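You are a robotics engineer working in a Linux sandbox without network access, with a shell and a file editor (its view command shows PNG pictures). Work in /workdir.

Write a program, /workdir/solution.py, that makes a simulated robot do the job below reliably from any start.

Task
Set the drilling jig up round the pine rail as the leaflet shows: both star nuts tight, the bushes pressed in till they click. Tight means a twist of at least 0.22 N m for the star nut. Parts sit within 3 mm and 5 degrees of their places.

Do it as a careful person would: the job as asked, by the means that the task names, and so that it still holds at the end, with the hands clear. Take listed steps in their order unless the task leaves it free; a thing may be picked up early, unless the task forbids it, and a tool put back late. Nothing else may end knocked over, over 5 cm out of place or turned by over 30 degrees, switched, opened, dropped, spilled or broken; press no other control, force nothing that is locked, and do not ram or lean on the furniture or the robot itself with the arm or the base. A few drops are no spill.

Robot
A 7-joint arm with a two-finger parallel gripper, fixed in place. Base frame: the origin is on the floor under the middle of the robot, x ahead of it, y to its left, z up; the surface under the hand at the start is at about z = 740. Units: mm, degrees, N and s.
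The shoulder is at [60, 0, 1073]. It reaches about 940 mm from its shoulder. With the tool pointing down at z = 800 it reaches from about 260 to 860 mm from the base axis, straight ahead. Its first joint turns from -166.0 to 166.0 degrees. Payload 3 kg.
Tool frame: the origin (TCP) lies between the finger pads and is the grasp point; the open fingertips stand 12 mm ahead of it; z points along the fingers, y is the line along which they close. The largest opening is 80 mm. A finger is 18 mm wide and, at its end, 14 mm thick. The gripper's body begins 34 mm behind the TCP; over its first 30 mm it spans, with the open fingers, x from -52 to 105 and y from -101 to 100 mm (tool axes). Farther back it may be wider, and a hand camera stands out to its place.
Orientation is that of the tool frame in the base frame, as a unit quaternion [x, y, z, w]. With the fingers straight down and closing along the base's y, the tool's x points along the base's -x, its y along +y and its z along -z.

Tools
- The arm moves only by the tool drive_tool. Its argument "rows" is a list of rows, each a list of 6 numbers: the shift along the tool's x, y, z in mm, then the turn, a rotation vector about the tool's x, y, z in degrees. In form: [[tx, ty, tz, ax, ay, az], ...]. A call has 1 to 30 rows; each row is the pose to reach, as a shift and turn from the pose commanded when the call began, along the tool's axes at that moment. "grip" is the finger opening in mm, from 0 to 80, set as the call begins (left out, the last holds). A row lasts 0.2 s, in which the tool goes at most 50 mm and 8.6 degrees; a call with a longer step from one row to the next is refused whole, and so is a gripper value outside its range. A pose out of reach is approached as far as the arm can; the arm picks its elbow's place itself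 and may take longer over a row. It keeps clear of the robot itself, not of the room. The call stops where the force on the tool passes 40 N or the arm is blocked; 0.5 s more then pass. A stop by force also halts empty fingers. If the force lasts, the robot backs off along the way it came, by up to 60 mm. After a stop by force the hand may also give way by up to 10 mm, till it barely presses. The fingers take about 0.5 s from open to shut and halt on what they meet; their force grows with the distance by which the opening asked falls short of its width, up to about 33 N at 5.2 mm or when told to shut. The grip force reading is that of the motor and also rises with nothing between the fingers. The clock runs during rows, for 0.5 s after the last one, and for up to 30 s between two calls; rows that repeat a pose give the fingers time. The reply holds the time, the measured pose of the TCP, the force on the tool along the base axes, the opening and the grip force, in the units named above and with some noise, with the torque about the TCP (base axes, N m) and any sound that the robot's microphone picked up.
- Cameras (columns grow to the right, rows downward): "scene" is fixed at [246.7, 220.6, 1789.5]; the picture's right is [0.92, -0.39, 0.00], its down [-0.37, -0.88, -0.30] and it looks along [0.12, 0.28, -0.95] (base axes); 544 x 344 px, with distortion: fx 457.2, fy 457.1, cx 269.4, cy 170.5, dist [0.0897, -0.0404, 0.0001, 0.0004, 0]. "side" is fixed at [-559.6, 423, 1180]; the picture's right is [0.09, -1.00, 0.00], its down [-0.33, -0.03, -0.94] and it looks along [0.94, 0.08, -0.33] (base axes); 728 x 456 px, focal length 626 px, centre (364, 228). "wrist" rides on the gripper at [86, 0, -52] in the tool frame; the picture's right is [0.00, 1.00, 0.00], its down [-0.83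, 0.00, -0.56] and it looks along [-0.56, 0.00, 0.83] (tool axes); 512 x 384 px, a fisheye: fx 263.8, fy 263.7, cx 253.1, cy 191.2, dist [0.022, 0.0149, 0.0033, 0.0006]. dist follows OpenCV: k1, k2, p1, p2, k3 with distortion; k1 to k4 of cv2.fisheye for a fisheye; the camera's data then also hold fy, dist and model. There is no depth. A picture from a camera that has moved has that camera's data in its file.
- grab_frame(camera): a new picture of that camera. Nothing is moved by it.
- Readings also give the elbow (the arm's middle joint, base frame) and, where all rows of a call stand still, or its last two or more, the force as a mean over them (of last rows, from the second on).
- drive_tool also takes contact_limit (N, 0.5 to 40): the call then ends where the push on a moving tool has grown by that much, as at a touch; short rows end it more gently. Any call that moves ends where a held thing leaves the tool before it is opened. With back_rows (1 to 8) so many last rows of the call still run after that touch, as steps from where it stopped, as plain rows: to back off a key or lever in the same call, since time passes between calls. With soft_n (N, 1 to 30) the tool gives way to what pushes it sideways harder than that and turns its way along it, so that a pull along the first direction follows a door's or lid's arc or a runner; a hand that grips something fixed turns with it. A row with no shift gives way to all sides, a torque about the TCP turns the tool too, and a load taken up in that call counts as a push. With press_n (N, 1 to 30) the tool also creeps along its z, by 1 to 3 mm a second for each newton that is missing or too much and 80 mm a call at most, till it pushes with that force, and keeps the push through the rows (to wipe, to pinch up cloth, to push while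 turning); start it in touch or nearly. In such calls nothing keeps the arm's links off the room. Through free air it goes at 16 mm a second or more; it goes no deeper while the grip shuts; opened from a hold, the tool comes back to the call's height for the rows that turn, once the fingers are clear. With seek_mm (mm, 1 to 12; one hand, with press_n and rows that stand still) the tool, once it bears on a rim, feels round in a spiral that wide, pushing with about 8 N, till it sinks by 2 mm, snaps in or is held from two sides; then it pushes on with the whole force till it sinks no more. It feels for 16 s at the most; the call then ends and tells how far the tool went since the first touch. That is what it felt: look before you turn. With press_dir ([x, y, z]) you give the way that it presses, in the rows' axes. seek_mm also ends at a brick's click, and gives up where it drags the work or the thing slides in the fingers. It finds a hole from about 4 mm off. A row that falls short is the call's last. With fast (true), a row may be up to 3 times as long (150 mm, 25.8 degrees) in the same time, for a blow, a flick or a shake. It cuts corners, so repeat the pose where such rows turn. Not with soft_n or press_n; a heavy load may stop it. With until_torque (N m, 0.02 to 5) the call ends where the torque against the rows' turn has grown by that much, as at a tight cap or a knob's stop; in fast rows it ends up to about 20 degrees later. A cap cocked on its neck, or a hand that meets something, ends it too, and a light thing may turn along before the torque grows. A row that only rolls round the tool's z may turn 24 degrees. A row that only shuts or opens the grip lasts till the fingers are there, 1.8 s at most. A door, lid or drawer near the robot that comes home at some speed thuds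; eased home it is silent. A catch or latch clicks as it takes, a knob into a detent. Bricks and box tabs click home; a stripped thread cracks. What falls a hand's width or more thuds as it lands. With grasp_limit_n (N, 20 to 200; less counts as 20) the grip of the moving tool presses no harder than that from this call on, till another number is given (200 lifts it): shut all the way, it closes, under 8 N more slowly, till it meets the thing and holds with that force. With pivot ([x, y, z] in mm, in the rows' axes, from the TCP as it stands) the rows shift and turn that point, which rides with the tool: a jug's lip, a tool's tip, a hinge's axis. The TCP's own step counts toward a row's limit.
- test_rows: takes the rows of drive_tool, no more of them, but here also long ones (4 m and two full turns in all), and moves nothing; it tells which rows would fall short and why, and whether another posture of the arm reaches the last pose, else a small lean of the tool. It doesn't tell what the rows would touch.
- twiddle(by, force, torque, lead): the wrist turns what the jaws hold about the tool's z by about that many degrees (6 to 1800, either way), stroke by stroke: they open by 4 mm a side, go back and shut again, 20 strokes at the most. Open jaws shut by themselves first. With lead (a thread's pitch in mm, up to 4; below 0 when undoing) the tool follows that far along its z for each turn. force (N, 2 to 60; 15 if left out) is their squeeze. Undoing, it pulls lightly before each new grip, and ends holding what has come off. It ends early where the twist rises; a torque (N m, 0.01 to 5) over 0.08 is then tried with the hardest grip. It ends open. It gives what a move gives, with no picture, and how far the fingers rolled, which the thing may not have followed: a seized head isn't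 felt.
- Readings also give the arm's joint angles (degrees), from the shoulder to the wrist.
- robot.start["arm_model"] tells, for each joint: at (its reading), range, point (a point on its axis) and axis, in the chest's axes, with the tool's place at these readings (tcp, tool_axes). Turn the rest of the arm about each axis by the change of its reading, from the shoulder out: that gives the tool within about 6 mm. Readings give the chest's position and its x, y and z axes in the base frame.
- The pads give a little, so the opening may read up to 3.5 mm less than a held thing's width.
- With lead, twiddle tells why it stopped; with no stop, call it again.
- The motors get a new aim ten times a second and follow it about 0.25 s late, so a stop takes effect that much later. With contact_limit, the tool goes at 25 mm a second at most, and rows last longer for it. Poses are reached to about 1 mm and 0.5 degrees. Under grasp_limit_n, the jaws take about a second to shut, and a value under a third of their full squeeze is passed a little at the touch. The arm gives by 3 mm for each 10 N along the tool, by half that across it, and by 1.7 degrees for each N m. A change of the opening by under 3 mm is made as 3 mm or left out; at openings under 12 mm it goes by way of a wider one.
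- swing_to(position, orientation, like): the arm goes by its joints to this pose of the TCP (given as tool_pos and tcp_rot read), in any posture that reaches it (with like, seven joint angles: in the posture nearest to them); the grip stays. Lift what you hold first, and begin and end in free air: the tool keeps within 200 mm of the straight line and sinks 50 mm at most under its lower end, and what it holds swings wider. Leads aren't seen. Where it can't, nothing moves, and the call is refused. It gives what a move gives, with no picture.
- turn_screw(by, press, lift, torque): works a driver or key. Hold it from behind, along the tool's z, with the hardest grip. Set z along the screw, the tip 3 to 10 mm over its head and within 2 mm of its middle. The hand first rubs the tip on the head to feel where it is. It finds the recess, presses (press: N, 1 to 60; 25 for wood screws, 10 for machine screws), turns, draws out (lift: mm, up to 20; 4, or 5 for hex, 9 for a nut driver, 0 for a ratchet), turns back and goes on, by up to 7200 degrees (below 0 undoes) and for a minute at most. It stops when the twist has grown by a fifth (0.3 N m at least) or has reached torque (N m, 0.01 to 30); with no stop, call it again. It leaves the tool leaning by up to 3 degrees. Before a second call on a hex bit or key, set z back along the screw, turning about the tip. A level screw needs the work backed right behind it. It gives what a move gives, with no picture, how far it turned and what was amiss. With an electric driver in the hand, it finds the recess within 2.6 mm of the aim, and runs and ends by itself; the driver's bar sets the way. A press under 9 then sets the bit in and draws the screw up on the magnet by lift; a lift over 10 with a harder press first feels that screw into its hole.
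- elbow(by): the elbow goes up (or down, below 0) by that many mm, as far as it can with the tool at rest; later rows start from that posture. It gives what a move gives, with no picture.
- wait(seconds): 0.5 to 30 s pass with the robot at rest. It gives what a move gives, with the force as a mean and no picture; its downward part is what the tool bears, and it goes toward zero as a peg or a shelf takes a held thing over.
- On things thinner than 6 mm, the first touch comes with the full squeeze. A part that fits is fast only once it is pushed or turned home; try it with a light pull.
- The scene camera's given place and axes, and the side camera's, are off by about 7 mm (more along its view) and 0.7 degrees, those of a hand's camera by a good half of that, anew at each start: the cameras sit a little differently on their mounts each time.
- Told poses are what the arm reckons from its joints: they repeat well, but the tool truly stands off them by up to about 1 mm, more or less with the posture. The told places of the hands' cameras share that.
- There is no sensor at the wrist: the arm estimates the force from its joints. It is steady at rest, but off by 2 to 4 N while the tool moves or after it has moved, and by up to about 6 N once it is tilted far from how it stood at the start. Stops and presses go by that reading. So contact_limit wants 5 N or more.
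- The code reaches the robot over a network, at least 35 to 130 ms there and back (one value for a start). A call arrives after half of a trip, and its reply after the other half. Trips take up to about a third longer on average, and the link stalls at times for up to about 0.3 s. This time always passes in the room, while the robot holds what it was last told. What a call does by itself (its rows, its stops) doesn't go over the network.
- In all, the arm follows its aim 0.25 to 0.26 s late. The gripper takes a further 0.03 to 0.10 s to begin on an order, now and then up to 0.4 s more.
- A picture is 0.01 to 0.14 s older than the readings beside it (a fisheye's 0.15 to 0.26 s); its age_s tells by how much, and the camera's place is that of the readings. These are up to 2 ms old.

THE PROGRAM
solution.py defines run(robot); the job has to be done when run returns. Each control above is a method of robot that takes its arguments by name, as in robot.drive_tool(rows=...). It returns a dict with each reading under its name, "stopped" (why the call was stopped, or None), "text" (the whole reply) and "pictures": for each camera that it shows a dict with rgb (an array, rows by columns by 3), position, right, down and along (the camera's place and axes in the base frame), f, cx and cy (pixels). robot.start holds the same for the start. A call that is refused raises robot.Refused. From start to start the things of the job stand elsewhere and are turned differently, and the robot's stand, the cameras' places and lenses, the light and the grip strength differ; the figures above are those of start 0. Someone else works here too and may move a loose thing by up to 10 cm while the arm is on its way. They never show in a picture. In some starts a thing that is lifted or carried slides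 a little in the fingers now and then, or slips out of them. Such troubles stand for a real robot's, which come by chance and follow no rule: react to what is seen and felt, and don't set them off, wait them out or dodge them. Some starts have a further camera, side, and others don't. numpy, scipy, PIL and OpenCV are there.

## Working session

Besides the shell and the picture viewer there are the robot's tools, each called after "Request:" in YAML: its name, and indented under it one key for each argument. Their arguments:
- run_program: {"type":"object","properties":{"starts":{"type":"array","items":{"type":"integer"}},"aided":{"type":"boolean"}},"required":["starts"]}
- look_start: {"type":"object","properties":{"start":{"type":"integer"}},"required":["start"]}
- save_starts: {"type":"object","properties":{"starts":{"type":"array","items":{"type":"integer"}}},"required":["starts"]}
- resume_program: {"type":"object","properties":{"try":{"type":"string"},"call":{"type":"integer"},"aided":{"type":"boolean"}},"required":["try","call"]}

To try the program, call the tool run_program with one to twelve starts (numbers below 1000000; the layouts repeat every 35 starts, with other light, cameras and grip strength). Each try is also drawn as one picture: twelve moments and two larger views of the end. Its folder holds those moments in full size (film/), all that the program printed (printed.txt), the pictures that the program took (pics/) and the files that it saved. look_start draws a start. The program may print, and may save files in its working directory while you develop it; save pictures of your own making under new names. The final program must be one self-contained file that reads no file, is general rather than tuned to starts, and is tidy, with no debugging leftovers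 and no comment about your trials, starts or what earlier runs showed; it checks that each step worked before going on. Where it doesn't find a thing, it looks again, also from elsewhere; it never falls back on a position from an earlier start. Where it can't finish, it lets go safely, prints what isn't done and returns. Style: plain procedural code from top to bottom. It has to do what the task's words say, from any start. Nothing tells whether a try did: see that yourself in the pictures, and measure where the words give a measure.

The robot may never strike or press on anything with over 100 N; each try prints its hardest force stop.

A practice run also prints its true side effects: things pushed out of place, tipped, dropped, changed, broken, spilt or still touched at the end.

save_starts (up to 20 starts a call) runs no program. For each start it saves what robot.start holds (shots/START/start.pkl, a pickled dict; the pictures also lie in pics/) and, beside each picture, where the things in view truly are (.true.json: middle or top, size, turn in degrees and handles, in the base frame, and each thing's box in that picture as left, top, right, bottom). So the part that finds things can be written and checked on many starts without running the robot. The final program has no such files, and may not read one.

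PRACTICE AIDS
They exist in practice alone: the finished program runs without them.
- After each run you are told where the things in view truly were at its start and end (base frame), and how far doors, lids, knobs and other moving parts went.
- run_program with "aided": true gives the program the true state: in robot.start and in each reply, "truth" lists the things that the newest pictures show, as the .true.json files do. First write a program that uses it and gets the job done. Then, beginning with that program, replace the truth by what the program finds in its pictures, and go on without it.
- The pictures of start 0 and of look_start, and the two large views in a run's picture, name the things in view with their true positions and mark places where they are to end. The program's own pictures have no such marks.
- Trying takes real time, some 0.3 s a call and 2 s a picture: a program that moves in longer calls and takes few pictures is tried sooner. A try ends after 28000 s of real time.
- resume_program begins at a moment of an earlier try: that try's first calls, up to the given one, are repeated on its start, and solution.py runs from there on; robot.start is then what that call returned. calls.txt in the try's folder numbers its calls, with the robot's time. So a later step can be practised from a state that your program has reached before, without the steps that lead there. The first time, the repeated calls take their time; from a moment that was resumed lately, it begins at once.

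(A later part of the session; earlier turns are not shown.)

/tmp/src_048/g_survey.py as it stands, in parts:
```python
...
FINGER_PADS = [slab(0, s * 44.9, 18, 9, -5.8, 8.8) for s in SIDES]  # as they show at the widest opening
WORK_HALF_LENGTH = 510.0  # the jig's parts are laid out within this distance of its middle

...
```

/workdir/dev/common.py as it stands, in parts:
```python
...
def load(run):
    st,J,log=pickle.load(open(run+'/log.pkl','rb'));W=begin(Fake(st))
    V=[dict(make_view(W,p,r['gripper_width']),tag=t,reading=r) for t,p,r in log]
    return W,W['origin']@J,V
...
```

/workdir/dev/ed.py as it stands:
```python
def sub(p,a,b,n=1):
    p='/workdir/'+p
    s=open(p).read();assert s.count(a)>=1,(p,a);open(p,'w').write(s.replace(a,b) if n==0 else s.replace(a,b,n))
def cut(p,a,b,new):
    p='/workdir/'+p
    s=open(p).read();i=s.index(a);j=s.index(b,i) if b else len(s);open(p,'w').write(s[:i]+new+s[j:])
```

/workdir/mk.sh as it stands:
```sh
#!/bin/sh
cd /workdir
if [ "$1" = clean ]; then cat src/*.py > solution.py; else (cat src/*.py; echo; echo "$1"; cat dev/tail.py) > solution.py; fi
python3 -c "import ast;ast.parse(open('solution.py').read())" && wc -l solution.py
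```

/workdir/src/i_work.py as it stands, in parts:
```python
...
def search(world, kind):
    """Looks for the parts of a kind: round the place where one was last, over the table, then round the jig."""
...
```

Request:
run_program:
  starts: [168,169,170,171,172,173,174,175,176,177,178,179]

```text
start 168: the program ran to its end; ended at 868 s after 318 calls; force stops 0; side effects: none; picture: runs/050_start168/film.png
truly, at the start (base frame, mm): rest pad middle [424.0, -22.0, 746.0], turned 33.0 degrees; rest pad middle [674.0, 252.0, 746.0], turned 147.0 degrees; round locating stop middle [392.0, -257.0, 753.0], turned 120.0 degrees; round locating stop middle [444.0, -204.0, 753.0], turned 99.0 degrees; round locating stop middle [738.0, 120.0, 753.0], turned 71.0 degrees; pine rail blank middle [553.0, 237.0, 750.0], turned -116.0 degrees; spacer sleeve middle [659.0, 111.0, 756.0], turned -27.0 degrees; spacer sleeve middle [416.0, 174.0, 756.0], turned 127.0 degrees; drill plate middle [705.0, -95.0, 759.0], turned -90.0 degrees; drill bush middle [475.0, -472.0, 751.0], turned 88.0 degrees; drill bush middle [755.0, -393.0, 751.0], turned -44.0 degrees; star nut middle [700.0, -279.0, 754.0], turned 175.0 degrees; star nut middle [489.0, -359.0, 754.0], turned -155.0 degrees
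truly, at the end (base frame, mm): rest pad middle [582.0, -33.0, 762.0], turned 90.0 degrees; rest pad middle [582.0, -157.0, 762.0], turned 90.0 degrees; round locating stop middle [544.0, -95.0, 769.0], turned 119.0 degrees; round locating stop middle [621.0, -33.0, 769.0], turned 101.0 degrees; round locating stop middle [621.0, -157.0, 769.0], turned 77.0 degrees; pine rail blank middle [582.0, -95.0, 778.0], turned -90.0 degrees; spacer sleeve middle [582.0, 18.0, 772.0], turned -26.0 degrees; spacer sleeve middle [582.0, -208.0, 772.0], turned 127.0 degrees; drill plate middle [582.0, -95.0, 793.0], turned -90.0 degrees; drill bush middle [582.0, -25.0, 801.0], turned 178.0 degrees; drill bush middle [582.0, -165.0, 801.0], turned -134.0 degrees; star nut middle [582.0, 18.0, 812.0], turned 82.0 degrees; star nut middle [582.0, -208.0, 812.0], turned 140.0 degrees; jig leaflet middle [877.0, -8.0, 873.0], turned -89.0 degrees
The jig is set up.

start 169: the program ran to its end; ended at 999 s after 410 calls; force stops 0; side effects: none; picture: runs/050_start169/film.png
truly, at the start (base frame, mm): rest pad middle [349.0, 692.0, 746.0], turned 79.0 degrees; rest pad middle [399.0, 745.0, 746.0], turned -141.0 degrees; round locating stop middle [730.0, 184.0, 753.0], turned 116.0 degrees; round locating stop middle [857.0, 351.0, 753.0], turned 178.0 degrees; round locating stop middle [324.0, 795.0, 753.0], turned 10.0 degrees; pine rail blank middle [220.0, 496.0, 750.0], turned 92.0 degrees; spacer sleeve middle [360.0, 404.0, 756.0], turned 128.0 degrees; spacer sleeve middle [438.0, 694.0, 756.0], turned -35.0 degrees; drill plate middle [601.0, 538.0, 759.0], turned -45.0 degrees; drill bush middle [430.0, 402.0, 751.0], turned 12.0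 degrees; drill bush middle [465.0, 344.0, 751.0], turned 167.0 degrees; star nut middle [422.0, 283.0, 754.0], turned -145.0 degrees; star nut middle [761.0, 366.0, 754.0], turned 28.0 degrees
truly, at the end (base frame, mm): rest pad middle [470.0, 495.0, 762.0], turned -45.0 degrees; rest pad middle [558.0, 407.0, 762.0], turned 135.0 degrees; round locating stop middle [497.0, 522.0, 769.0], turned 121.0 degrees; round locating stop middle [487.0, 424.0, 769.0], turned -176.0 degrees; round locating stop middle [585.0, 434.0, 769.0], turned 11.0 degrees; pine rail blank middle [514.0, 451.0, 778.0], turned 135.0 degrees; spacer sleeve middle [434.0, 531.0, 772.0], turned 128.0 degrees; spacer sleeve middle [594.0, 371.0, 772.0], turned -126.0 degrees; drill plate middle [514.0, 451.0, 793.0], turned -45.0 degrees; drill bush middle [563.0, 401.0, 801.0], turned -93.0 degrees; drill bush middle [464.0, 501.0, 801.0], turned -103.0 degrees; star nut middle [434.0, 530.0, 812.0], turned 123.0 degrees; star nut middle [594.0, 371.0, 812.0], turned -114.0 degrees; jig leaflet middle [741.0, 682.0, 873.0], turned -44.0 degrees
The sleeve has slipped out of the fingers.
The nut has slipped out of the fingers.
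The jig is set up.

start 170: the program ran to its end; ended at 874 s after 337 calls; force stops 1, the hardest at 40 N; side effects: none; picture: runs/050_start170/film.png
truly, at the start (base frame, mm): rest pad middle [388.0, 87.0, 746.0], turned 176.0 degrees; rest pad middle [767.0, 32.0, 746.0], turned -81.0 degrees; round locating stop middle [536.0, -316.0, 753.0], turned -78.0 degrees; round locating stop middle [482.0, -356.0, 753.0], turned -102.0 degrees; round locating stop middle [429.0, -51.0, 753.0], turned -128.0 degrees; pine rail blank middle [546.0, 283.0, 750.0], turned -11.0 degrees; spacer sleeve middle [683.0, 270.0, 756.0], turned -59.0 degrees; spacer sleeve middle [662.0, 98.0, 756.0], turned -57.0 degrees; drill plate middle [705.0, -95.0, 759.0], turned -90.0 degrees; drill bush middle [391.0, -110.0, 751.0], turned 65.0 degrees; drill bush middle [671.0, -376.0, 751.0], turned 176.0 degrees; star nut middle [789.0, -209.0, 754.0], turned 66.0 degrees; star nut middle [553.0, -486.0, 754.0], turned -114.0 degrees
truly, at the end (base frame, mm): rest pad middle [582.0, -157.0, 762.0], turned 90.0 degrees; rest pad middle [582.0, -33.0, 762.0], turned -90.0 degrees; round locating stop middle [620.0, -33.0, 769.0], turned -76.0 degrees; round locating stop middle [544.0, -95.0, 769.0], turned -104.0 degrees; round locating stop middle [621.0, -157.0, 769.0], turned -125.0 degrees; pine rail blank middle [582.0, -95.0, 778.0], turned 90.0 degrees; spacer sleeve middle [582.0, -208.0, 772.0], turned -56.0 degrees; spacer sleeve middle [582.0, 18.0, 772.0], turned -57.0 degrees; drill plate middle [582.0, -95.0, 793.0], turned -90.0 degrees; drill bush middle [582.0, -165.0, 801.0], turned -40.0 degrees; drill bush middle [582.0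, -25.0, 801.0], turned -94.0 degrees; star nut middle [582.0, 18.0, 812.0], turned -39.0 degrees; star nut middle [582.0, -208.0, 812.0], turned -98.0 degrees; jig leaflet middle [935.0, -117.0, 873.0], turned -91.0 degrees
The jig is set up.

start 171: the program ran to its end; ended at 938 s after 388 calls; force stops 0; side effects: none; picture: runs/050_start171/film.png
truly, at the start (base frame, mm): rest pad middle [413.0, 243.0, 746.0], turned 53.0 degrees; rest pad middle [723.0, 276.0, 746.0], turned 88.0 degrees; round locating stop middle [409.0, -393.0, 753.0], turned 21.0 degrees; round locating stop middle [820.0, -441.0, 753.0], turned 136.0 degrees; round locating stop middle [661.0, 329.0, 753.0], turned 91.0 degrees; pine rail blank middle [583.0, 180.0, 750.0], turned 88.0 degrees; spacer sleeve middle [659.0, 111.0, 756.0], turned 22.0 degrees; spacer sleeve middle [411.0, 87.0, 756.0], turned -14.0 degrees; drill plate middle [705.0, -95.0, 759.0], turned -90.0 degrees; drill bush middle [440.0, -20.0, 751.0], turned 82.0 degrees; drill bush middle [354.0, -257.0, 751.0], turned -40.0 degrees; star nut middle [728.0, -341.0, 754.0], turned 14.0 degrees; star nut middle [456.0, -268.0, 754.0], turned 12.0 degrees
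truly, at the end (base frame, mm): rest pad middle [582.0, -33.0, 762.0], turned -90.0 degrees; rest pad middle [582.0, -157.0, 762.0], turned 90.0 degrees; round locating stop middle [620.0, -33.0, 769.0], turned -2.0 degrees; round locating stop middle [544.0, -95.0, 769.0], turned -11.0 degrees; round locating stop middle [621.0, -157.0, 769.0], turned 34.0 degrees; pine rail blank middle [583.0, -95.0, 778.0], turned 90.0 degrees; spacer sleeve middle [582.0, -208.0, 772.0], turned 22.0 degrees; spacer sleeve middle [582.0, 18.0, 772.0], turned -13.0 degrees; drill plate middle [582.0, -95.0, 793.0], turned -90.0 degrees; drill bush middle [582.0, -165.0, 801.0], turned -37.0 degrees; drill bush middle [582.0, -25.0, 801.0], turned 50.0 degrees; star nut middle [582.0, -208.0, 812.0], turned -39.0 degrees; star nut middle [582.0, 18.0, 812.0], turned -41.0 degrees; jig leaflet middle [915.0, -116.0, 873.0], turned -85.0 degrees
The stop has slipped out of the fingers.
The jig is set up.

start 172: the program ran to its end; ended at 887 s after 337 calls; force stops 1, the hardest at 40 N; side effects: none; picture: runs/050_start172/film.png
truly, at the start (base frame, mm): rest pad middle [701.0, 53.0, 746.0], turned -163.0 degrees; rest pad middle [482.0, 289.0, 746.0], turned -67.0 degrees; round locating stop middle [752.0, -336.0, 753.0], turned -65.0 degrees; round locating stop middle [567.0, -552.0, 753.0], turned 162.0 degrees; round locating stop middle [617.0, 130.0, 753.0], turned 56.0 degrees; pine rail blank middle [462.0, 148.0, 750.0], turned -28.0 degrees; spacer sleeve middle [698.0, 159.0, 756.0], turned -102.0 degrees; spacer sleeve middle [428.0, -16.0, 756.0], turned -130.0 degrees; drill plate middle [705.0, -145.0, 759.0], turned -90.0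 degrees; drill bush middle [756.0, -243.0, 751.0], turned -139.0 degrees; drill bush middle [542.0, -428.0, 751.0], turned -121.0 degrees; star nut middle [457.0, -173.0, 754.0], turned 39.0 degrees; star nut middle [706.0, -402.0, 754.0], turned -33.0 degrees; thumb nut middle [557.0, 395.0, 747.0], turned -90.0 degrees; lock ring middle [647.0, 388.0, 748.0], turned -90.0 degrees
truly, at the end (base frame, mm): rest pad middle [582.0, -83.0, 762.0], turned 90.0 degrees; rest pad middle [582.0, -207.0, 762.0], turned -90.0 degrees; round locating stop middle [620.0, -83.0, 769.0], turned -64.0 degrees; round locating stop middle [544.0, -145.0, 769.0], turned -108.0 degrees; round locating stop middle [620.0, -207.0, 769.0], turned 56.0 degrees; pine rail blank middle [582.0, -145.0, 778.0], turned 90.0 degrees; spacer sleeve middle [582.0, -258.0, 772.0], turned -177.0 degrees; spacer sleeve middle [582.0, -32.0, 772.0], turned -130.0 degrees; drill plate middle [582.0, -145.0, 793.0], turned -90.0 degrees; drill bush middle [582.0, -215.0, 801.0], turned 145.0 degrees; drill bush middle [582.0, -75.0, 801.0], turned -32.0 degrees; star nut middle [582.0, -32.0, 812.0], turned 22.0 degrees; star nut middle [582.0, -258.0, 812.0], turned -99.0 degrees; jig leaflet middle [908.0, -279.0, 873.0], turned -84.0 degrees
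The sleeve has slipped out of the fingers.
The jig is set up.

start 173: the program ran to its end; ended at 824 s after 314 calls; force stops 0; side effects: none; picture: runs/050_start173/film.png
truly, at the start (base frame, mm): rest pad middle [359.0, 603.0, 746.0], turned -106.0 degrees; rest pad middle [501.0, 655.0, 746.0], turned 143.0 degrees; round locating stop middle [703.0, 388.0, 753.0], turned 109.0 degrees; round locating stop middle [613.0, 234.0, 753.0], turned 62.0 degrees; round locating stop middle [345.0, 739.0, 753.0], turned 93.0 degrees; pine rail blank middle [175.0, 635.0, 750.0], turned 158.0 degrees; spacer sleeve middle [445.0, 309.0, 756.0], turned 50.0 degrees; spacer sleeve middle [233.0, 309.0, 756.0], turned -101.0 degrees; drill plate middle [566.0, 502.0, 759.0], turned -45.0 degrees; drill bush middle [440.0, 248.0, 751.0], turned 8.0 degrees; drill bush middle [671.0, 120.0, 751.0], turned 90.0 degrees; star nut middle [781.0, 190.0, 754.0], turned 163.0 degrees; star nut middle [617.0, 539.0, 754.0], turned -58.0 degrees; thumb nut middle [79.0, 779.0, 747.0], turned -45.0 degrees
truly, at the end (base frame, mm): rest pad middle [523.0, 371.0, 762.0], turned 135.0 degrees; rest pad middle [435.0, 459.0, 762.0], turned 135.0 degrees; round locating stop middle [550.0, 398.0, 769.0], turned 106.0 degrees; round locating stop middle [462.0, 486.0, 769.0], turned 58.0 degrees; round locating stop middle [452.0, 388.0, 769.0], turned 94.0 degrees; pine rail blank middle [480.0, 415.0, 778.0], turned 135.0 degrees; spacer sleeve middle [399.0, 495.0, 772.0], turned 49.0 degrees; spacer sleeve middle [559.0, 335.0, 772.0], turned -146.0 degrees; drill plate middle [479.0, 415.0, 793.0], turned -45.0 degrees; drill bush middle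 [429.0, 465.0, 801.0], turned 99.0 degrees; drill bush middle [528.0, 366.0, 801.0], turned 0.0 degrees; star nut middle [399.0, 495.0, 812.0], turned 163.0 degrees; star nut middle [559.0, 335.0, 812.0], turned -113.0 degrees; jig leaflet middle [726.0, 652.0, 873.0], turned -47.0 degrees
The jig is set up.

start 174: the program ran to its end; ended at 941 s after 370 calls; force stops 1, the hardest at 40 N; side effects: none; picture: runs/050_start174/film.png
truly, at the start (base frame, mm): rest pad middle [762.0, -97.0, 746.0], turned -27.0 degrees; rest pad middle [771.0, 50.0, 746.0], turned 53.0 degrees; round locating stop middle [461.0, -479.0, 753.0], turned 154.0 degrees; round locating stop middle [711.0, -513.0, 753.0], turned 178.0 degrees; round locating stop middle [681.0, 93.0, 753.0], turned 58.0 degrees; pine rail blank middle [471.0, 49.0, 750.0], turned -127.0 degrees; spacer sleeve middle [691.0, 257.0, 756.0], turned 95.0 degrees; spacer sleeve middle [661.0, 156.0, 756.0], turned 137.0 degrees; drill plate middle [705.0, -145.0, 759.0], turned -90.0 degrees; drill bush middle [461.0, -228.0, 751.0], turned 53.0 degrees; drill bush middle [544.0, -543.0, 751.0], turned -8.0 degrees; star nut middle [713.0, -424.0, 754.0], turned 57.0 degrees; star nut middle [337.0, -408.0, 754.0], turned -35.0 degrees
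truly, at the end (base frame, mm): rest pad middle [582.0, -207.0, 762.0], turned -90.0 degrees; rest pad middle [582.0, -83.0, 762.0], turned 89.0 degrees; round locating stop middle [621.0, -83.0, 769.0], turned 150.0 degrees; round locating stop middle [544.0, -145.0, 769.0], turned -135.0 degrees; round locating stop middle [621.0, -207.0, 769.0], turned 56.0 degrees; pine rail blank middle [583.0, -145.0, 778.0], turned -90.0 degrees; spacer sleeve middle [582.0, -258.0, 772.0], turned 95.0 degrees; spacer sleeve middle [582.0, -32.0, 772.0], turned 137.0 degrees; drill plate middle [582.0, -145.0, 793.0], turned -90.0 degrees; drill bush middle [582.0, -75.0, 801.0], turned 144.0 degrees; drill bush middle [582.0, -215.0, 801.0], turned -8.0 degrees; star nut middle [582.0, -32.0, 812.0], turned 16.0 degrees; star nut middle [582.0, -258.0, 812.0], turned -48.0 degrees; jig leaflet middle [933.0, -226.0, 873.0], turned -87.0 degrees
The stop has slipped out of the fingers.
The jig is set up.

start 175: the program ran to its end; ended at 883 s after 332 calls; force stops 0; side effects: none; picture: runs/050_start175/film.png
truly, at the start (base frame, mm): rest pad middle [172.0, 558.0, 746.0], turned 138.0 degrees; rest pad middle [136.0, 705.0, 746.0], turned 49.0 degrees; round locating stop middle [606.0, 226.0, 753.0], turned -100.0 degrees; round locating stop middle [597.0, 438.0, 753.0], turned 110.0 degrees; round locating stop middle [292.0, 797.0, 753.0], turned 25.0 degrees; pine rail blank middle [53.0, 672.0, 750.0], turned 140.0 degrees; spacer sleeve middle [276.0, 700.0, 756.0], turned -157.0 degrees; spacer sleeve middle [277.0, 415.0, 756.0], turned 74.0 degrees; drill plate middle [460.0, 608.0, 759.0], turned -45.0 degrees; drill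 bush middle [676.0, 417.0, 751.0], turned -89.0 degrees; drill bush middle [537.0, 197.0, 751.0], turned 174.0 degrees; star nut middle [256.0, 328.0, 754.0], turned 178.0 degrees; star nut middle [421.0, 293.0, 754.0], turned 24.0 degrees
truly, at the end (base frame, mm): rest pad middle [328.0, 565.0, 762.0], turned 135.0 degrees; rest pad middle [416.0, 478.0, 762.0], turned -45.0 degrees; round locating stop middle [444.0, 505.0, 769.0], turned -29.0 degrees; round locating stop middle [356.0, 592.0, 769.0], turned 109.0 degrees; round locating stop middle [346.0, 494.0, 769.0], turned 17.0 degrees; pine rail blank middle [373.0, 522.0, 778.0], turned 135.0 degrees; spacer sleeve middle [452.0, 441.0, 772.0], turned 144.0 degrees; spacer sleeve middle [293.0, 602.0, 772.0], turned 74.0 degrees; drill plate middle [372.0, 522.0, 793.0], turned -45.0 degrees; drill bush middle [323.0, 571.0, 801.0], turned 1.0 degrees; drill bush middle [422.0, 472.0, 801.0], turned 84.0 degrees; star nut middle [293.0, 601.0, 812.0], turned 67.0 degrees; star nut middle [452.0, 441.0, 812.0], turned -54.0 degrees; jig leaflet middle [641.0, 658.0, 873.0], turned -43.0 degrees
The jig is set up.

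start 176: the program ran to its end; ended at 930 s after 387 calls; force stops 0; side effects: none; picture: runs/050_start176/film.png
truly, at the start (base frame, mm): rest pad middle [168.0, 794.0, 746.0], turned -16.0 degrees; rest pad middle [104.0, 737.0, 746.0], turned -25.0 degrees; round locating stop middle [492.0, 510.0, 753.0], turned -111.0 degrees; round locating stop middle [680.0, 471.0, 753.0], turned 152.0 degrees; round locating stop middle [237.0, 853.0, 753.0], turned -52.0 degrees; pine rail blank middle [35.0, 580.0, 750.0], turned -2.0 degrees; spacer sleeve middle [208.0, 536.0, 756.0], turned 13.0 degrees; spacer sleeve middle [67.0, 834.0, 756.0], turned 55.0 degrees; drill plate middle [389.0, 679.0, 759.0], turned -45.0 degrees; drill bush middle [585.0, 393.0, 751.0], turned 9.0 degrees; drill bush middle [577.0, 461.0, 751.0], turned 60.0 degrees; star nut middle [495.0, 666.0, 754.0], turned 63.0 degrees; star nut middle [371.0, 390.0, 754.0], turned -117.0 degrees
truly, at the end (base frame, mm): rest pad middle [346.0, 548.0, 762.0], turned -45.0 degrees; rest pad middle [258.0, 636.0, 762.0], turned -45.0 degrees; round locating stop middle [285.0, 663.0, 769.0], turned -102.0 degrees; round locating stop middle [373.0, 575.0, 769.0], turned 105.0 degrees; round locating stop middle [275.0, 565.0, 769.0], turned -172.0 degrees; pine rail blank middle [302.0, 592.0, 778.0], turned -45.0 degrees; spacer sleeve middle [222.0, 672.0, 772.0], turned 13.0 degrees; spacer sleeve middle [382.0, 512.0, 772.0], turned -36.0 degrees; drill plate middle [302.0, 592.0, 793.0], turned -45.0 degrees; drill bush middle [351.0, 542.0, 801.0], turned -172.0 degrees; drill bush middle [252.0, 641.0, 801.0], turned 149.0 degrees; star nut middle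 [382.0, 512.0, 812.0], turned -120.0 degrees; star nut middle [222.0, 672.0, 812.0], turned 127.0 degrees; jig leaflet middle [558.0, 842.0, 873.0], turned -46.0 degrees
The jig is set up.

start 177: the program ran to its end; ended at 870 s after 337 calls; force stops 0; side effects: none; picture: runs/050_start177/film.png
truly, at the start (base frame, mm): rest pad middle [742.0, -28.0, 746.0], turned -178.0 degrees; rest pad middle [363.0, 198.0, 746.0], turned 33.0 degrees; round locating stop middle [757.0, -366.0, 753.0], turned 15.0 degrees; round locating stop middle [359.0, -278.0, 753.0], turned 62.0 degrees; round locating stop middle [676.0, 181.0, 753.0], turned 17.0 degrees; pine rail blank middle [432.0, 338.0, 750.0], turned -169.0 degrees; spacer sleeve middle [756.0, 31.0, 756.0], turned 91.0 degrees; spacer sleeve middle [581.0, 414.0, 756.0], turned -87.0 degrees; drill plate middle [705.0, 5.0, 759.0], turned -90.0 degrees; drill bush middle [675.0, -186.0, 751.0], turned 126.0 degrees; drill bush middle [812.0, -98.0, 751.0], turned -19.0 degrees; star nut middle [683.0, -281.0, 754.0], turned -86.0 degrees; star nut middle [392.0, -48.0, 754.0], turned 133.0 degrees; thumb nut middle [557.0, 545.0, 747.0], turned -90.0 degrees
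truly, at the end (base frame, mm): rest pad middle [582.0, -57.0, 762.0], turned 90.0 degrees; rest pad middle [582.0, 67.0, 762.0], turned -90.0 degrees; round locating stop middle [544.0, 5.0, 769.0], turned 77.0 degrees; round locating stop middle [621.0, -57.0, 769.0], turned 61.0 degrees; round locating stop middle [621.0, 67.0, 769.0], turned 17.0 degrees; pine rail blank middle [582.0, 5.0, 778.0], turned -90.0 degrees; spacer sleeve middle [582.0, 118.0, 772.0], turned 76.0 degrees; spacer sleeve middle [582.0, -108.0, 772.0], turned -162.0 degrees; drill plate middle [582.0, 5.0, 793.0], turned -90.0 degrees; drill bush middle [582.0, 75.0, 801.0], turned -160.0 degrees; drill bush middle [582.0, -65.0, 801.0], turned -108.0 degrees; star nut middle [582.0, -108.0, 812.0], turned -100.0 degrees; star nut middle [582.0, 118.0, 812.0], turned 82.0 degrees; jig leaflet middle [943.0, 12.0, 873.0], turned -90.0 degrees
The jig is set up.

start 178: the program ran to its end; ended at 995 s after 381 calls; force stops 0; side effects: none; picture: runs/050_start178/film.png
truly, at the start (base frame, mm): rest pad middle [540.0, 546.0, 746.0], turned -130.0 degrees; rest pad middle [407.0, 569.0, 746.0], turned 10.0 degrees; round locating stop middle [806.0, 2.0, 753.0], turned 178.0 degrees; round locating stop middle [733.0, -17.0, 753.0], turned 18.0 degrees; round locating stop middle [490.0, 628.0, 753.0], turned -153.0 degrees; pine rail blank middle [246.0, 381.0, 750.0], turned -177.0 degrees; spacer sleeve middle [622.0, 519.0, 756.0], turned 138.0 degrees; spacer sleeve middle [556.0, 597.0, 756.0], turned 73.0 degrees; drill plate middle [672.0, 396.0, 759.0], turned -45.0 degrees; drill bush middle [594.0, 69.0, 751.0], turned -11.0 degrees;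 drill bush middle [711.0, 119.0, 751.0], turned -27.0 degrees; star nut middle [768.0, 254.0, 754.0], turned -154.0 degrees; star nut middle [888.0, 285.0, 754.0], turned 31.0 degrees
truly, at the end (base frame, mm): rest pad middle [628.0, 265.0, 762.0], turned 135.0 degrees; rest pad middle [541.0, 353.0, 762.0], turned -46.0 degrees; round locating stop middle [558.0, 282.0, 769.0], turned 178.0 degrees; round locating stop middle [568.0, 380.0, 769.0], turned 16.0 degrees; round locating stop middle [656.0, 292.0, 769.0], turned 166.0 degrees; pine rail blank middle [586.0, 309.0, 778.0], turned 135.0 degrees; spacer sleeve middle [505.0, 389.0, 772.0], turned 137.0 degrees; spacer sleeve middle [665.0, 229.0, 772.0], turned 36.0 degrees; drill plate middle [585.0, 309.0, 793.0], turned -45.0 degrees; drill bush middle [535.0, 358.0, 801.0], turned 79.0 degrees; drill bush middle [634.0, 259.0, 801.0], turned -127.0 degrees; star nut middle [505.0, 389.0, 812.0], turned 67.0 degrees; star nut middle [665.0, 229.0, 812.0], turned -112.0 degrees; jig leaflet middle [776.0, 608.0, 873.0], turned -48.0 degrees
The pad has slipped out of the fingers.
The sleeve has slipped out of the fingers.
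The nut has slipped out of the fingers.
The bush has slipped out of the fingers.
The jig is set up.

start 179: the program ran to its end; ended at 1242 s after 486 calls; force stops 0; side effects: none; picture: runs/050_start179/film.png
truly, at the start (base frame, mm): rest pad middle [320.0, 724.0, 746.0], turned -142.0 degrees; rest pad middle [316.0, 837.0, 746.0], turned -97.0 degrees; round locating stop middle [333.0, 326.0, 753.0], turned 116.0 degrees; round locating stop middle [677.0, 569.0, 753.0], turned -28.0 degrees; round locating stop middle [171.0, 828.0, 753.0], turned -25.0 degrees; pine rail blank middle [189.0, 722.0, 750.0], turned 28.0 degrees; spacer sleeve middle [64.0, 794.0, 756.0], turned 150.0 degrees; spacer sleeve middle [80.0, 589.0, 756.0], turned 129.0 degrees; drill plate middle [460.0, 608.0, 759.0], turned -45.0 degrees; drill bush middle [470.0, 380.0, 752.0], turned 134.0 degrees; drill bush middle [719.0, 322.0, 751.0], turned 115.0 degrees; star nut middle [291.0, 416.0, 754.0], turned -158.0 degrees; star nut middle [650.0, 399.0, 754.0], turned 32.0 degrees
truly, at the end (base frame, mm): rest pad middle [329.0, 565.0, 762.0], turned 135.0 degrees; rest pad middle [417.0, 477.0, 762.0], turned 135.0 degrees; round locating stop middle [356.0, 592.0, 770.0], turned 118.0 degrees; round locating stop middle [346.0, 494.0, 769.0], turned -149.0 degrees; round locating stop middle [444.0, 505.0, 769.0], turned -79.0 degrees; pine rail blank middle [373.0, 521.0, 778.0], turned 135.0 degrees; spacer sleeve middle [453.0, 441.0, 772.0], turned 77.0 degrees; spacer sleeve middle [293.0, 601.0, 772.0], turned 54.0 degrees; drill plate middle [372.0, 521.0, 793.0], turned -45.0 degrees; drill bush middle [422.0, 472.0, 801.0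], turned -29.0 degrees; drill bush middle [323.0, 571.0, 801.0], turned 85.0 degrees; star nut middle [293.0, 601.0, 812.0], turned 67.0 degrees; star nut middle [452.0, 441.0, 812.0], turned 7.0 degrees; jig leaflet middle [561.0, 808.0, 873.0], turned -48.0 degrees
The bush has slipped out of the fingers.
The bush has slipped out of the fingers.
The bush has slipped out of the fingers.
The bush has slipped out of the fingers.
The bush has slipped out of the fingers.
The bush has slipped out of the fingers.
The jig is set up.
```

```bash
cd /workdir && python3 dev/chk.py 050; cat dev/chk.py; tail -45 runs/050_start179/trace.txt | cut -c1-190
```

```text
050_start168 ['0.53/12', '0.41/14'] ['snap', 'snap'] 27
050_start169 ['0.46/16', '0.55/12'] ['snap', 'snap'] 28
050_start170 ['0.43/12', '0.55/12'] ['snap', 'snap'] 26
050_start171 ['0.41/13', '0.42/12'] ['snap', 'snap'] 29
050_start172 ['0.53/12', '0.42/14'] ['snap', 'snap'] 27
050_start173 ['0.47/12', '0.46/12'] ['snap', 'snap'] 27
050_start174 ['0.44/18', '0.49/23'] ['snap', 'snap'] 27
050_start175 ['0.46/12', '0.45/12'] ['snap', 'snap'] 27
050_start176 ['0.47/12', '0.41/21'] ['snap', 'snap'] 32
050_start177 ['0.45/13', '0.43/15'] ['snap', 'snap'] 26
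050_start178 ['0.59/12', '0.42/12'] ['snap', 'snap'] 28
050_start179 ['0.42/12', '0.45/12'] ['snap', 'snap'] 29
import pickle,sys,glob,numpy as np
for d in sorted(glob.glob(f'/workdir/runs/{sys.argv[1]}*')):
    start,log=pickle.load(open(d+'/replay.pkl','rb'));T=[];cur=[];snap=0;F=0;H=[]
    for n,k,r in log:
        if n=='drive_tool' and k['rows']==[[0,0,0,0,0,1.0]]*2: cur.append(r['torque'][2])
        elif cur: T.append(f"{np.mean(cur[-8:]):.2f}/{len(cur)}");cur=[]
        if r.get('heard'): H.append(str(r['heard']))
        if 'ft_force' in r and n!='grab_frame': F=max(F,np.linalg.norm(r['ft_force']))
    print(d.split('/')[-1],T,H,round(F))
[348 990s] insert: True off [-0.6, -0.4, -0.6, 0.2, 0.5, -0.9]
[352 994s] seated: bush True [0.0, -0.0, 1.6] tilt 0.7
[363]   drive_tool  snap
[364 1009s] press_home: True
[366 1011s] seated: bush True [-0.1, 0.4, 0.5] tilt 0.7
[373 1026s] measure_hold: True d[-0.2, 0.3, -0.1] turn[-0.3, 0.0, -0.1] open 22.5
[374 1027s] pick_up: bush[168.7, -31.4, 11.8] up0.00 yaw-2 s0.96 -> [174.8, -31.9, 21.1, -1.2, -20.0, -0.0] direct=False m7 cost 222
[379 1042s] put_down: [359.6, 39.6, 80.3, -198.8, -19.5, 0.1]
[386 1055s] measure_hold: True d[1.7, -0.1, -2.2] turn[-0.0, -0.5, -0.0] open 23.0
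[387 1057s] pick_up: bush[365.2, 38.1, 11.9] up-0.00 yaw161 s0.70 -> [365.2, 37.4, 16.6, -108.3, 30.0, 0.0] direct=False m7 cost 146
[388]   drive_tool stopped in row 27: the held thing left the tool; the commanded pose is now the measured on 
[388 1064s] travel: SHORT of [280.0, -100.0, 51.6, 104.6, -45.0, 0.0] at [251.8, -94.9, 56.7, -223.5, -28.9, -0.5]
[390 1069s] put_down: [251.6, -94.6, 117.1, -223.4, -28.8, -0.4]
[392 1072s] search: bush[275.3, -94.6, 11.8] up0.00 yaw53 s0.93
[398 1082s] measure_hold: True d[-1.7, -0.1, -0.6] turn[-0.0, 0.5, -0.0] open 23.0
[399 1084s] pick_up: bush[275.3, -94.6, 11.8] up0.00 yaw53 s0.93 -> [274.9, -94.9, 16.6, -217.1, 30.0, 0.0] direct=False m7 cost 123
[400]   drive_tool stopped in row 6: the held thing left the tool; the commanded pose is now the measured one 
[400 1087s] travel: SHORT of [-220.0, -60.0, 51.6, 154.6, -45.0, 0.0] at [183.5, -101.7, 57.9, -215.6, 16.3, 0.3]
[402 1092s] put_down: [183.4, -102.0, 117.9, -215.4, 16.4, 0.3]
[404 1095s] search: bush[263.8, -113.0, 11.5] up-1.00 yaw0 s0.94
[410 1105s] measure_hold: True d[-1.3, 0.2, -0.6] turn[0.1, -0.3, 0.0] open 23.0
[411 1107s] pick_up: bush[263.8, -113.0, 11.5] up-1.00 yaw0 s0.94 -> [263.5, -112.9, 16.6, 120.0, 30.0, 0.0] direct=False m7 cost 202
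[416 1120s] put_down: [199.4, -139.8, 76.6, -246.6, -45.0, -0.0]
[422 1129s] measure_hold: True d[-0.5, -0.1, -0.6] turn[0.0, 0.7, -0.0] open 22.8
[423]   drive_tool stopped in row 5: the held thing left the tool; the commanded pose is now the measured one 
[425 1136s] pick_up: bush[200.4, -143.1, 14.7] up-0.26 yaw114 s0.70 FAILED
[431 1148s] search: bush[197.3, -142.2, 11.8] up0.00 yaw22 s0.94
[437 1159s] measure_hold: True d[-0.8, -0.1, -0.8] turn[-0.0, 0.8, -0.0] open 22.6
[438 1161s] pick_up: bush[197.3, -142.2, 11.8] up0.00 yaw22 s0.94 -> [197.1, -142.1, 15.0, -248.0, 0.0, 0.0] direct=False m7 cost 181
[440]   drive_tool stopped in row 6: the held thing left the tool; the commanded pose is now the measured one 
[442 1172s] put_down: [381.3, 21.0, 96.3, 68.9, -0.1, 0.1]
[444 1174s] search: bush[382.7, 20.3, 11.8] up0.00 yaw-22 s0.93
[450 1184s] measure_hold: True d[-1.3, -0.0, -0.3] turn[-0.0, 0.3, -0.0] open 22.9
[451 1185s] pick_up: bush[382.7, 20.3, 11.8] up0.00 yaw-22 s0.93 -> [382.7, 20.4, 17.9, 68.4, 35.0, 0.0] direct=False m7 cost 133
[456 1198s] put_down: [360.4, -20.4, 76.3, 69.3, -44.8, -0.1]
[462 1207s] measure_hold: True d[-0.1, -0.1, -0.1] turn[-0.0, -0.7, 0.0] open 23.1
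[463 1208s] pick_up: bush[358.1, -24.6, 14.7] up0.98 yaw-20 s0.70 -> [359.2, -23.9, 23.0, 45.0, 0.0, 0.0] direct=True m7 cost 5
[465 1215s] measure_hold: True d[0.3, -0.0, -0.2] turn[0.0, -0.2, 0.0] open 23.1
[468]   drive_tool stopped in row 2: it sank and bears again, or is held from two sides; the commanded pose i 
[468 1221s] insert: True off [-0.4, -0.7, 0.3, 0.2, -0.0, 0.2]
[472 1225s] seated: bush True [0.1, -0.5, 1.0] tilt 0.2
[482]   drive_tool  snap
[483 1239s] press_home: True
[485 1240s] seated: bush True [0.2, -0.2, -0.7] tilt 0.4
cpu 64
```

```bash
cd /workdir && python3 - <<'E'
import pickle,numpy as np
st,log=pickle.load(open('runs/049_start165/replay.pkl','rb'))
on=False
for i,(n,k,r) in enumerate(log):
    if n=='twiddle': print(i+1,'twiddle',k,r['stopped'],r['tool_pos'])
    if n=='drive_tool' and k['rows']==[[0,0,0,0,0,1.0]]*2: print('   ',i+1,r['torque'][2],r['gripper_width'],r['tool_pos'][2],end=';')
E
```

```text
218 twiddle {'by': 1800, 'torque': 0.3, 'lead': 1.25} None [582.0, 68.4, 825.1]
219 twiddle {'by': 1800, 'torque': 0.3, 'lead': 1.25} None [582.0, 68.4, 821.8]
220 twiddle {'by': 1800, 'torque': 0.3, 'lead': 1.25} the twist at the wrist rose to the torque asked for [582.2, 68.3, 820.4]
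    225 -0.04 35.3 824.0;    226 0.06 35.3 823.9;    227 0.05 35.3 823.8;    228 0.17 35.3 823.8;    229 0.03 35.3 823.7;    230 -0.01 35.3 823.6;    231 -0.07 35.3 823.7;    232 0.28 35.3 823.8;    233 0.45 35.3 823.9;    234 0.33 35.3 824.0;    235 0.13 35.6 824.1;    236 0.38 35.6 824.2;    237 0.45 35.6 824.3;    238 0.41 35.6 824.5;    239 0.34 35.8 824.6;    240 0.35 35.8 824.6;    241 0.55 35.8 824.5;    242 0.71 35.8 824.4;261 twiddle {'by': 1800, 'torque': 0.3, 'lead': 1.25} None [582.7, -157.3, 825.7]
263 twiddle {'by': 1800, 'torque': 0.3, 'lead': 1.25} None [582.8, -157.5, 822.6]
264 twiddle {'by': 1800, 'torque': 0.3, 'lead': 1.25} the twist at the wrist rose to the torque asked for [582.6, -157.5, 822.1]
    269 0.06 35.3 824.3;    270 0.12 35.3 824.2;    271 0.07 35.3 824.2;    272 0.29 35.3 824.2;    273 0.07 35.3 824.1;    274 0.35 35.3 824.1;    275 0.34 35.3 824.1;    276 0.31 35.3 824.0;    277 0.25 35.3 824.0;    278 -0.13 35.3 823.9;    279 0.38 35.3 823.9;    280 0.45 35.3 823.8;    281 0.34 35.6 823.8;    282 0.31 35.6 823.8;    283 0.25 35.6 823.9;    284 0.39 35.6 824.0;    285 0.27 35.8 824.1;    286 0.02 35.8 824.2;    287 0.19 35.8 824.3;    288 0.19 35.8 824.2;    289 0.29 35.8 824.3;    290 0.3 35.8 824.4;    291 0.31 36.1 824.5;293 twiddle {'by': 1800, 'torque': 0.3, 'lead': 1.25} the twist at the wrist rose to the torque asked for [581.8, -157.5, 824.4]
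    298 0.11 36.1 824.3;    299 0.51 36.1 824.2;    300 0.3 36.1 824.2;    301 0.24 36.1 824.1;    302 0.47 36.4 824.0;    303 0.19 36.4 824.0;    304 0.38 36.4 824.1;    305 0.1 37.0 824.0;    306 0.27 37.2 824.0;
```

```bash
cd /workdir && cat > dev/q70.py <<'E'
import glob,re,collections
T=collections.defaultdict(lambda:[0,0]);R=collections.defaultdict(lambda:[0,0])
for d in sorted(sum([glob.glob(f'runs/{r}_*') for r in ('038','039','042','043','048','049','050')],[])):
    L=open(d+'/trace.txt').read().splitlines();cur=None;ev=[]
    for j,l in enumerate(L):
        m=re.search(r'pick_up: (\w+)\[.*?\] up(\S+) .*?(FAILED|-> \[(.*?)\] direct=(\w+))',l)
        if 'left the tool' in l:
            nxt=L[j+1] if j+1<len(L) else ''
            if 'pick_up' in nxt and 'FAILED' in nxt: cur=None;pend=True
            elif cur: cur[2]=1
        if m:
            up=float(m.group(2));way='upright' if up>.9 else 'inverted' if up<-.9 else 'lying'
            if m.group(3)=='FAILED':
                if 'left the tool' in L[j-1]: ev.append([m.group(1),way,1])
                cur=None
            else: cur=[m.group(1),way,0];ev.append(cur)
    prev=0
    for k,w,s in ev:
        T[k,w][0]+=1;T[k,w][1]+=s
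        R[prev,w=='upright'][0]+=1;R[prev,w=='upright'][1]+=s;prev=s
for k in sorted(T): print(k,T[k],round(T[k][1]/T[k][0],2))
for k in sorted(R): print('after slip' if k[0] else 'after none','upright' if k[1] else 'other',R[k],round(R[k][1]/R[k][0],2))
E
python3 dev/q70.py; grep -n "bush\|left" runs/050_start179/trace.txt | sed -n 2,14p | cut -c1-190; grep -n "pick_up: bush\|left" runs/048_start148/trace.txt runs/049_start158/trace.txt| cut -c1-200
```

```text
('bush', 'inverted') [5, 0] 0.0
('bush', 'lying') [33, 5] 0.15
('bush', 'upright') [189, 19] 0.1
('nut', 'lying') [2, 0] 0.0
('nut', 'upright') [192, 3] 0.02
('pad', 'inverted') [1, 0] 0.0
('pad', 'lying') [1, 0] 0.0
('pad', 'upright') [206, 12] 0.06
('plate', 'lying') [2, 0] 0.0
('plate', 'upright') [88, 2] 0.02
('rail', 'upright') [88, 0] 0.0
('sleeve', 'inverted') [2, 0] 0.0
('sleeve', 'lying') [6, 0] 0.0
('sleeve', 'upright') [185, 12] 0.06
('stop', 'inverted') [1, 0] 0.0
('stop', 'lying') [3, 0] 0.0
('stop', 'upright') [316, 19] 0.06
after none other [34, 3] 0.09
after none upright [1215, 63] 0.05
after slip other [22, 2] 0.09
after slip upright [49, 4] 0.08
75:[287 853s] pick_up: bush[386.6, 103.6, 11.5] up1.00 yaw-0 s0.99 -> [385.8, 103.1, 23.0, 15.0, 0.0, 0.0] direct=True m7 cost 4
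76:[288]   drive_tool stopped in row 30: the held thing left the tool; the commanded pose is now the measured on 
79:[296 880s] search: bush[168.6, -31.4, 11.8] up0.00 yaw-1 s0.94; bush[125.5, -140.6, 11.8] up0.00 yaw-30 s0.92
81:[303 893s] pick_up: bush[125.5, -140.6, 11.8] up0.00 yaw-30 s0.92 -> [125.7, -140.5, 15.0, 60.1, 0.0, 0.0] direct=False m7 cost 184
84:[314 915s] pick_up: bush[380.0, 19.8, 12.6] up0.02 yaw-21 s0.70 -> [383.0, 19.4, 17.9, 68.5, 35.0, 0.0] direct=False m7 cost 133
87:[326]   drive_tool stopped in row 5: the held thing left the tool; the commanded pose is now the measured one 
88:[328 942s] pick_up: bush[358.2, -24.5, 15.7] up0.99 yaw-20 s0.70 FAILED
89:[334 955s] search: bush[168.7, -31.4, 11.8] up0.00 yaw-2 s0.96; bush[359.4, -24.3, 11.5] up1.00 yaw0 s0.95
91:[341 966s] pick_up: bush[359.4, -24.3, 11.5] up1.00 yaw0 s0.95 -> [359.1, -24.2, 23.0, 15.1, 0.0, 0.0] direct=True m7 cost 4
95:[352 994s] seated: bush True [0.0, -0.0, 1.6] tilt 0.7
98:[366 1011s] seated: bush True [-0.1, 0.4, 0.5] tilt 0.7
100:[374 1027s] pick_up: bush[168.7, -31.4, 11.8] up0.00 yaw-2 s0.96 -> [174.8, -31.9, 21.1, -1.2, -20.0, -0.0] direct=False m7 cost 222
103:[387 1057s] pick_up: bush[365.2, 38.1, 11.9] up-0.00 yaw161 s0.70 -> [365.2, 37.4, 16.6, -108.3, 30.0, 0.0] direct=False m7 cost 146
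runs/048_start148/trace.txt:69:[284]   drive_tool stopped in row 5: the held thing left the tool; the commanded pose is now the measured one 
runs/048_start148/trace.txt:70:[286 813s] pick_up: bush[139.1, 199.5, 11.5] up1.00 yaw0 s0.99 FAILED
runs/048_start148/trace.txt:73:[295 826s] pick_up: bush[-50.9, 176.8, 11.5] up1.00 yaw0 s0.98 -> [-49.0, 175.2, 23.0, 90.0, 0.0, 0.0] direct=True m7 cost 13
runs/048_start148/trace.txt:74:[296]   drive_tool stopped in row 13: the held thing left the tool; the commanded pose is now the measured on 
runs/048_start148/trace.txt:79:[311 862s] pick_up: bush[151.9, 197.5, 11.8] up0.00 yaw89 s0.94 -> [152.6, 198.0, 15.0, 84.9, 0.0, -0.0] direct=False m7 cost 181
runs/048_start148/trace.txt:82:[323]   drive_tool stopped in row 5: the held thing left the tool; the commanded pose is now the measured one 
runs/048_start148/trace.txt:83:[325 892s] pick_up: bush[178.3, 120.0, 11.9] up-0.00 yaw161 s0.70 FAILED
runs/048_start148/trace.txt:86:[339 925s] pick_up: bush[-57.7, 90.2, 11.8] up0.00 yaw1 s0.95 -> [-57.2, 79.4, 15.0, -268.6, 0.0, 0.0] direct=False m2 cost 218
runs/048_start148/trace.txt:89:[350 947s] pick_up: bush[-364.9, 110.3, 11.6] up-0.00 yaw28 s0.70 -> [-362.1, 104.3, 16.6, -244.4, 30.0, 0.0] direct=False m7 cost 136
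runs/048_start148/trace.txt:92:[361 971s] pick_up: bush[-358.4, -42.2, 13.2] up0.97 yaw33 s0.70 -> [-359.9, -40.2, 23.0, 75.0, 0.0, 0.0] direct=True m7 cost 4
runs/048_start148/trace.txt:107:[415 1094s] pick_up: bush[161.5, 74.3, 11.8] up0.00 yaw147 s0.93 -> [161.7, 74.2, 16.6, 57.8, -45.0, 0.0] direct=False m7 cost 124
runs/048_start148/trace.txt:110:[428 1128s] pick_up: bush[197.1, 95.4, 17.2] up0.97 yaw-111 s0.70 -> [198.5, 99.3, 23.0, 105.0, 0.0, 0.0] direct=True m7 cost 1
runs/049_start158/trace.txt:22:[82]   drive_tool stopped in row 11: the held thing left the tool; the commanded pose is now the measured on 
runs/049_start158/trace.txt:76:[289 834s] pick_up: bush[85.9, -121.0, 11.5] up1.00 yaw0 s0.97 -> [86.8, -120.9, 23.0, 90.0, 0.0, 0.0] direct=True m7 cost 1
runs/049_start158/trace.txt:85:[318 877s] pick_up: bush[32.2, -87.5, 11.5] up1.00 yaw0 s0.99 -> [32.7, -88.2, 23.0, 90.1, 0.0, 0.0] direct=True m7 cost 1
runs/049_start158/trace.txt:86:[319]   drive_tool stopped in row 4: the held thing left the tool; the commanded pose is now the measured one 
runs/049_start158/trace.txt:91:[334 908s] pick_up: bush[9.2, -90.6, 11.8] up0.00 yaw-121 s0.89 -> [7.8, -93.2, 15.0, 58.2, 0.0, 0.0] direct=False m2 cost 207
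runs/049_start158/trace.txt:94:[345 933s] pick_up: bush[278.1, -57.5, 12.1] up-0.00 yaw-36 s0.70 -> [276.2, -54.7, 16.6, 52.6, 30.0, 0.0] direct=False m7 cost 123
runs/049_start158/trace.txt:97:[356 955s] pick_up: bush[257.6, -83.5, 17.4] up0.97 yaw-35 s0.70 -> [258.6, -81.3, 23.0, 60.0, 0.0, 0.0] direct=True m7 cost 2
runs/049_start158/trace.txt:98:[357]   drive_tool stopped in row 7: the held thing left the tool; the commanded pose is now the measured one 
runs/049_start158/trace.txt:103:[373 990s] pick_up: bush[226.3, -68.8, 11.5] up-1.00 yaw0 s0.92 -> [226.1, -68.6, 16.6, 90.1, 30.0, 0.0] direct=False m7 cost 202
runs/049_start158/trace.txt:106:[388 1017s] pick_up: bush[240.1, -104.3, 14.8] up-0.26 yaw85 s0.70 -> [239.2, -100.6, 16.6, 85.8, 30.0, 0.0] direct=False m7 cost 122
runs/049_start158/trace.txt:109:[400 1041s] pick_up: bush[239.7, -104.6, 15.0] up0.97 yaw-6 s0.70 -> [239.5, -101.8, 23.0, 90.0, 0.0, 0.0] direct=True m7 cost 1
```

```bash
cd /workdir && python3 - <<'E'
exec(open('dev/ed.py').read())
sub('src/g_survey.py',"# the jig's parts are laid out within this distance of its middle","# things farther than this from the jig's middle may belong to another job")
E
./mk.sh clean && awk 'length>120' solution.py; grep -n -i -E "pickle|open\(|_INJECT|development|truth" solution.py; tail -22 solution.py; cp solution.py /tmp/final_051.py
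```

```text
1934 solution.py
        if all(fit_part(world, seat) for seat in STEPS[len(world['fitted']):]):
            return
        if not (world['plate_wrong'] and reverse_plate(world)):
            return


def leave(world):
    """Puts down what is still held and takes the open hand clear."""
    if world['held']:
        put_down(world, here(world)[4])
    glide(world, [raised(here(world), max(0, 220 - here(world)[2]))], grip=80)


def run(robot):
    world = begin(robot)
    for stage in (assemble, leave):
        try:
            stage(world)
        except (robot.Refused, ArithmeticError, LookupError, TypeError, ValueError, cv2.error) as trouble:
            print('The work was broken off:', trouble)
    left = STEPS[len(world['fitted']):]
    print('Not done: ' + ', '.join(seat[0] for seat in left) + '.' if left else 'The jig is set up.')
```

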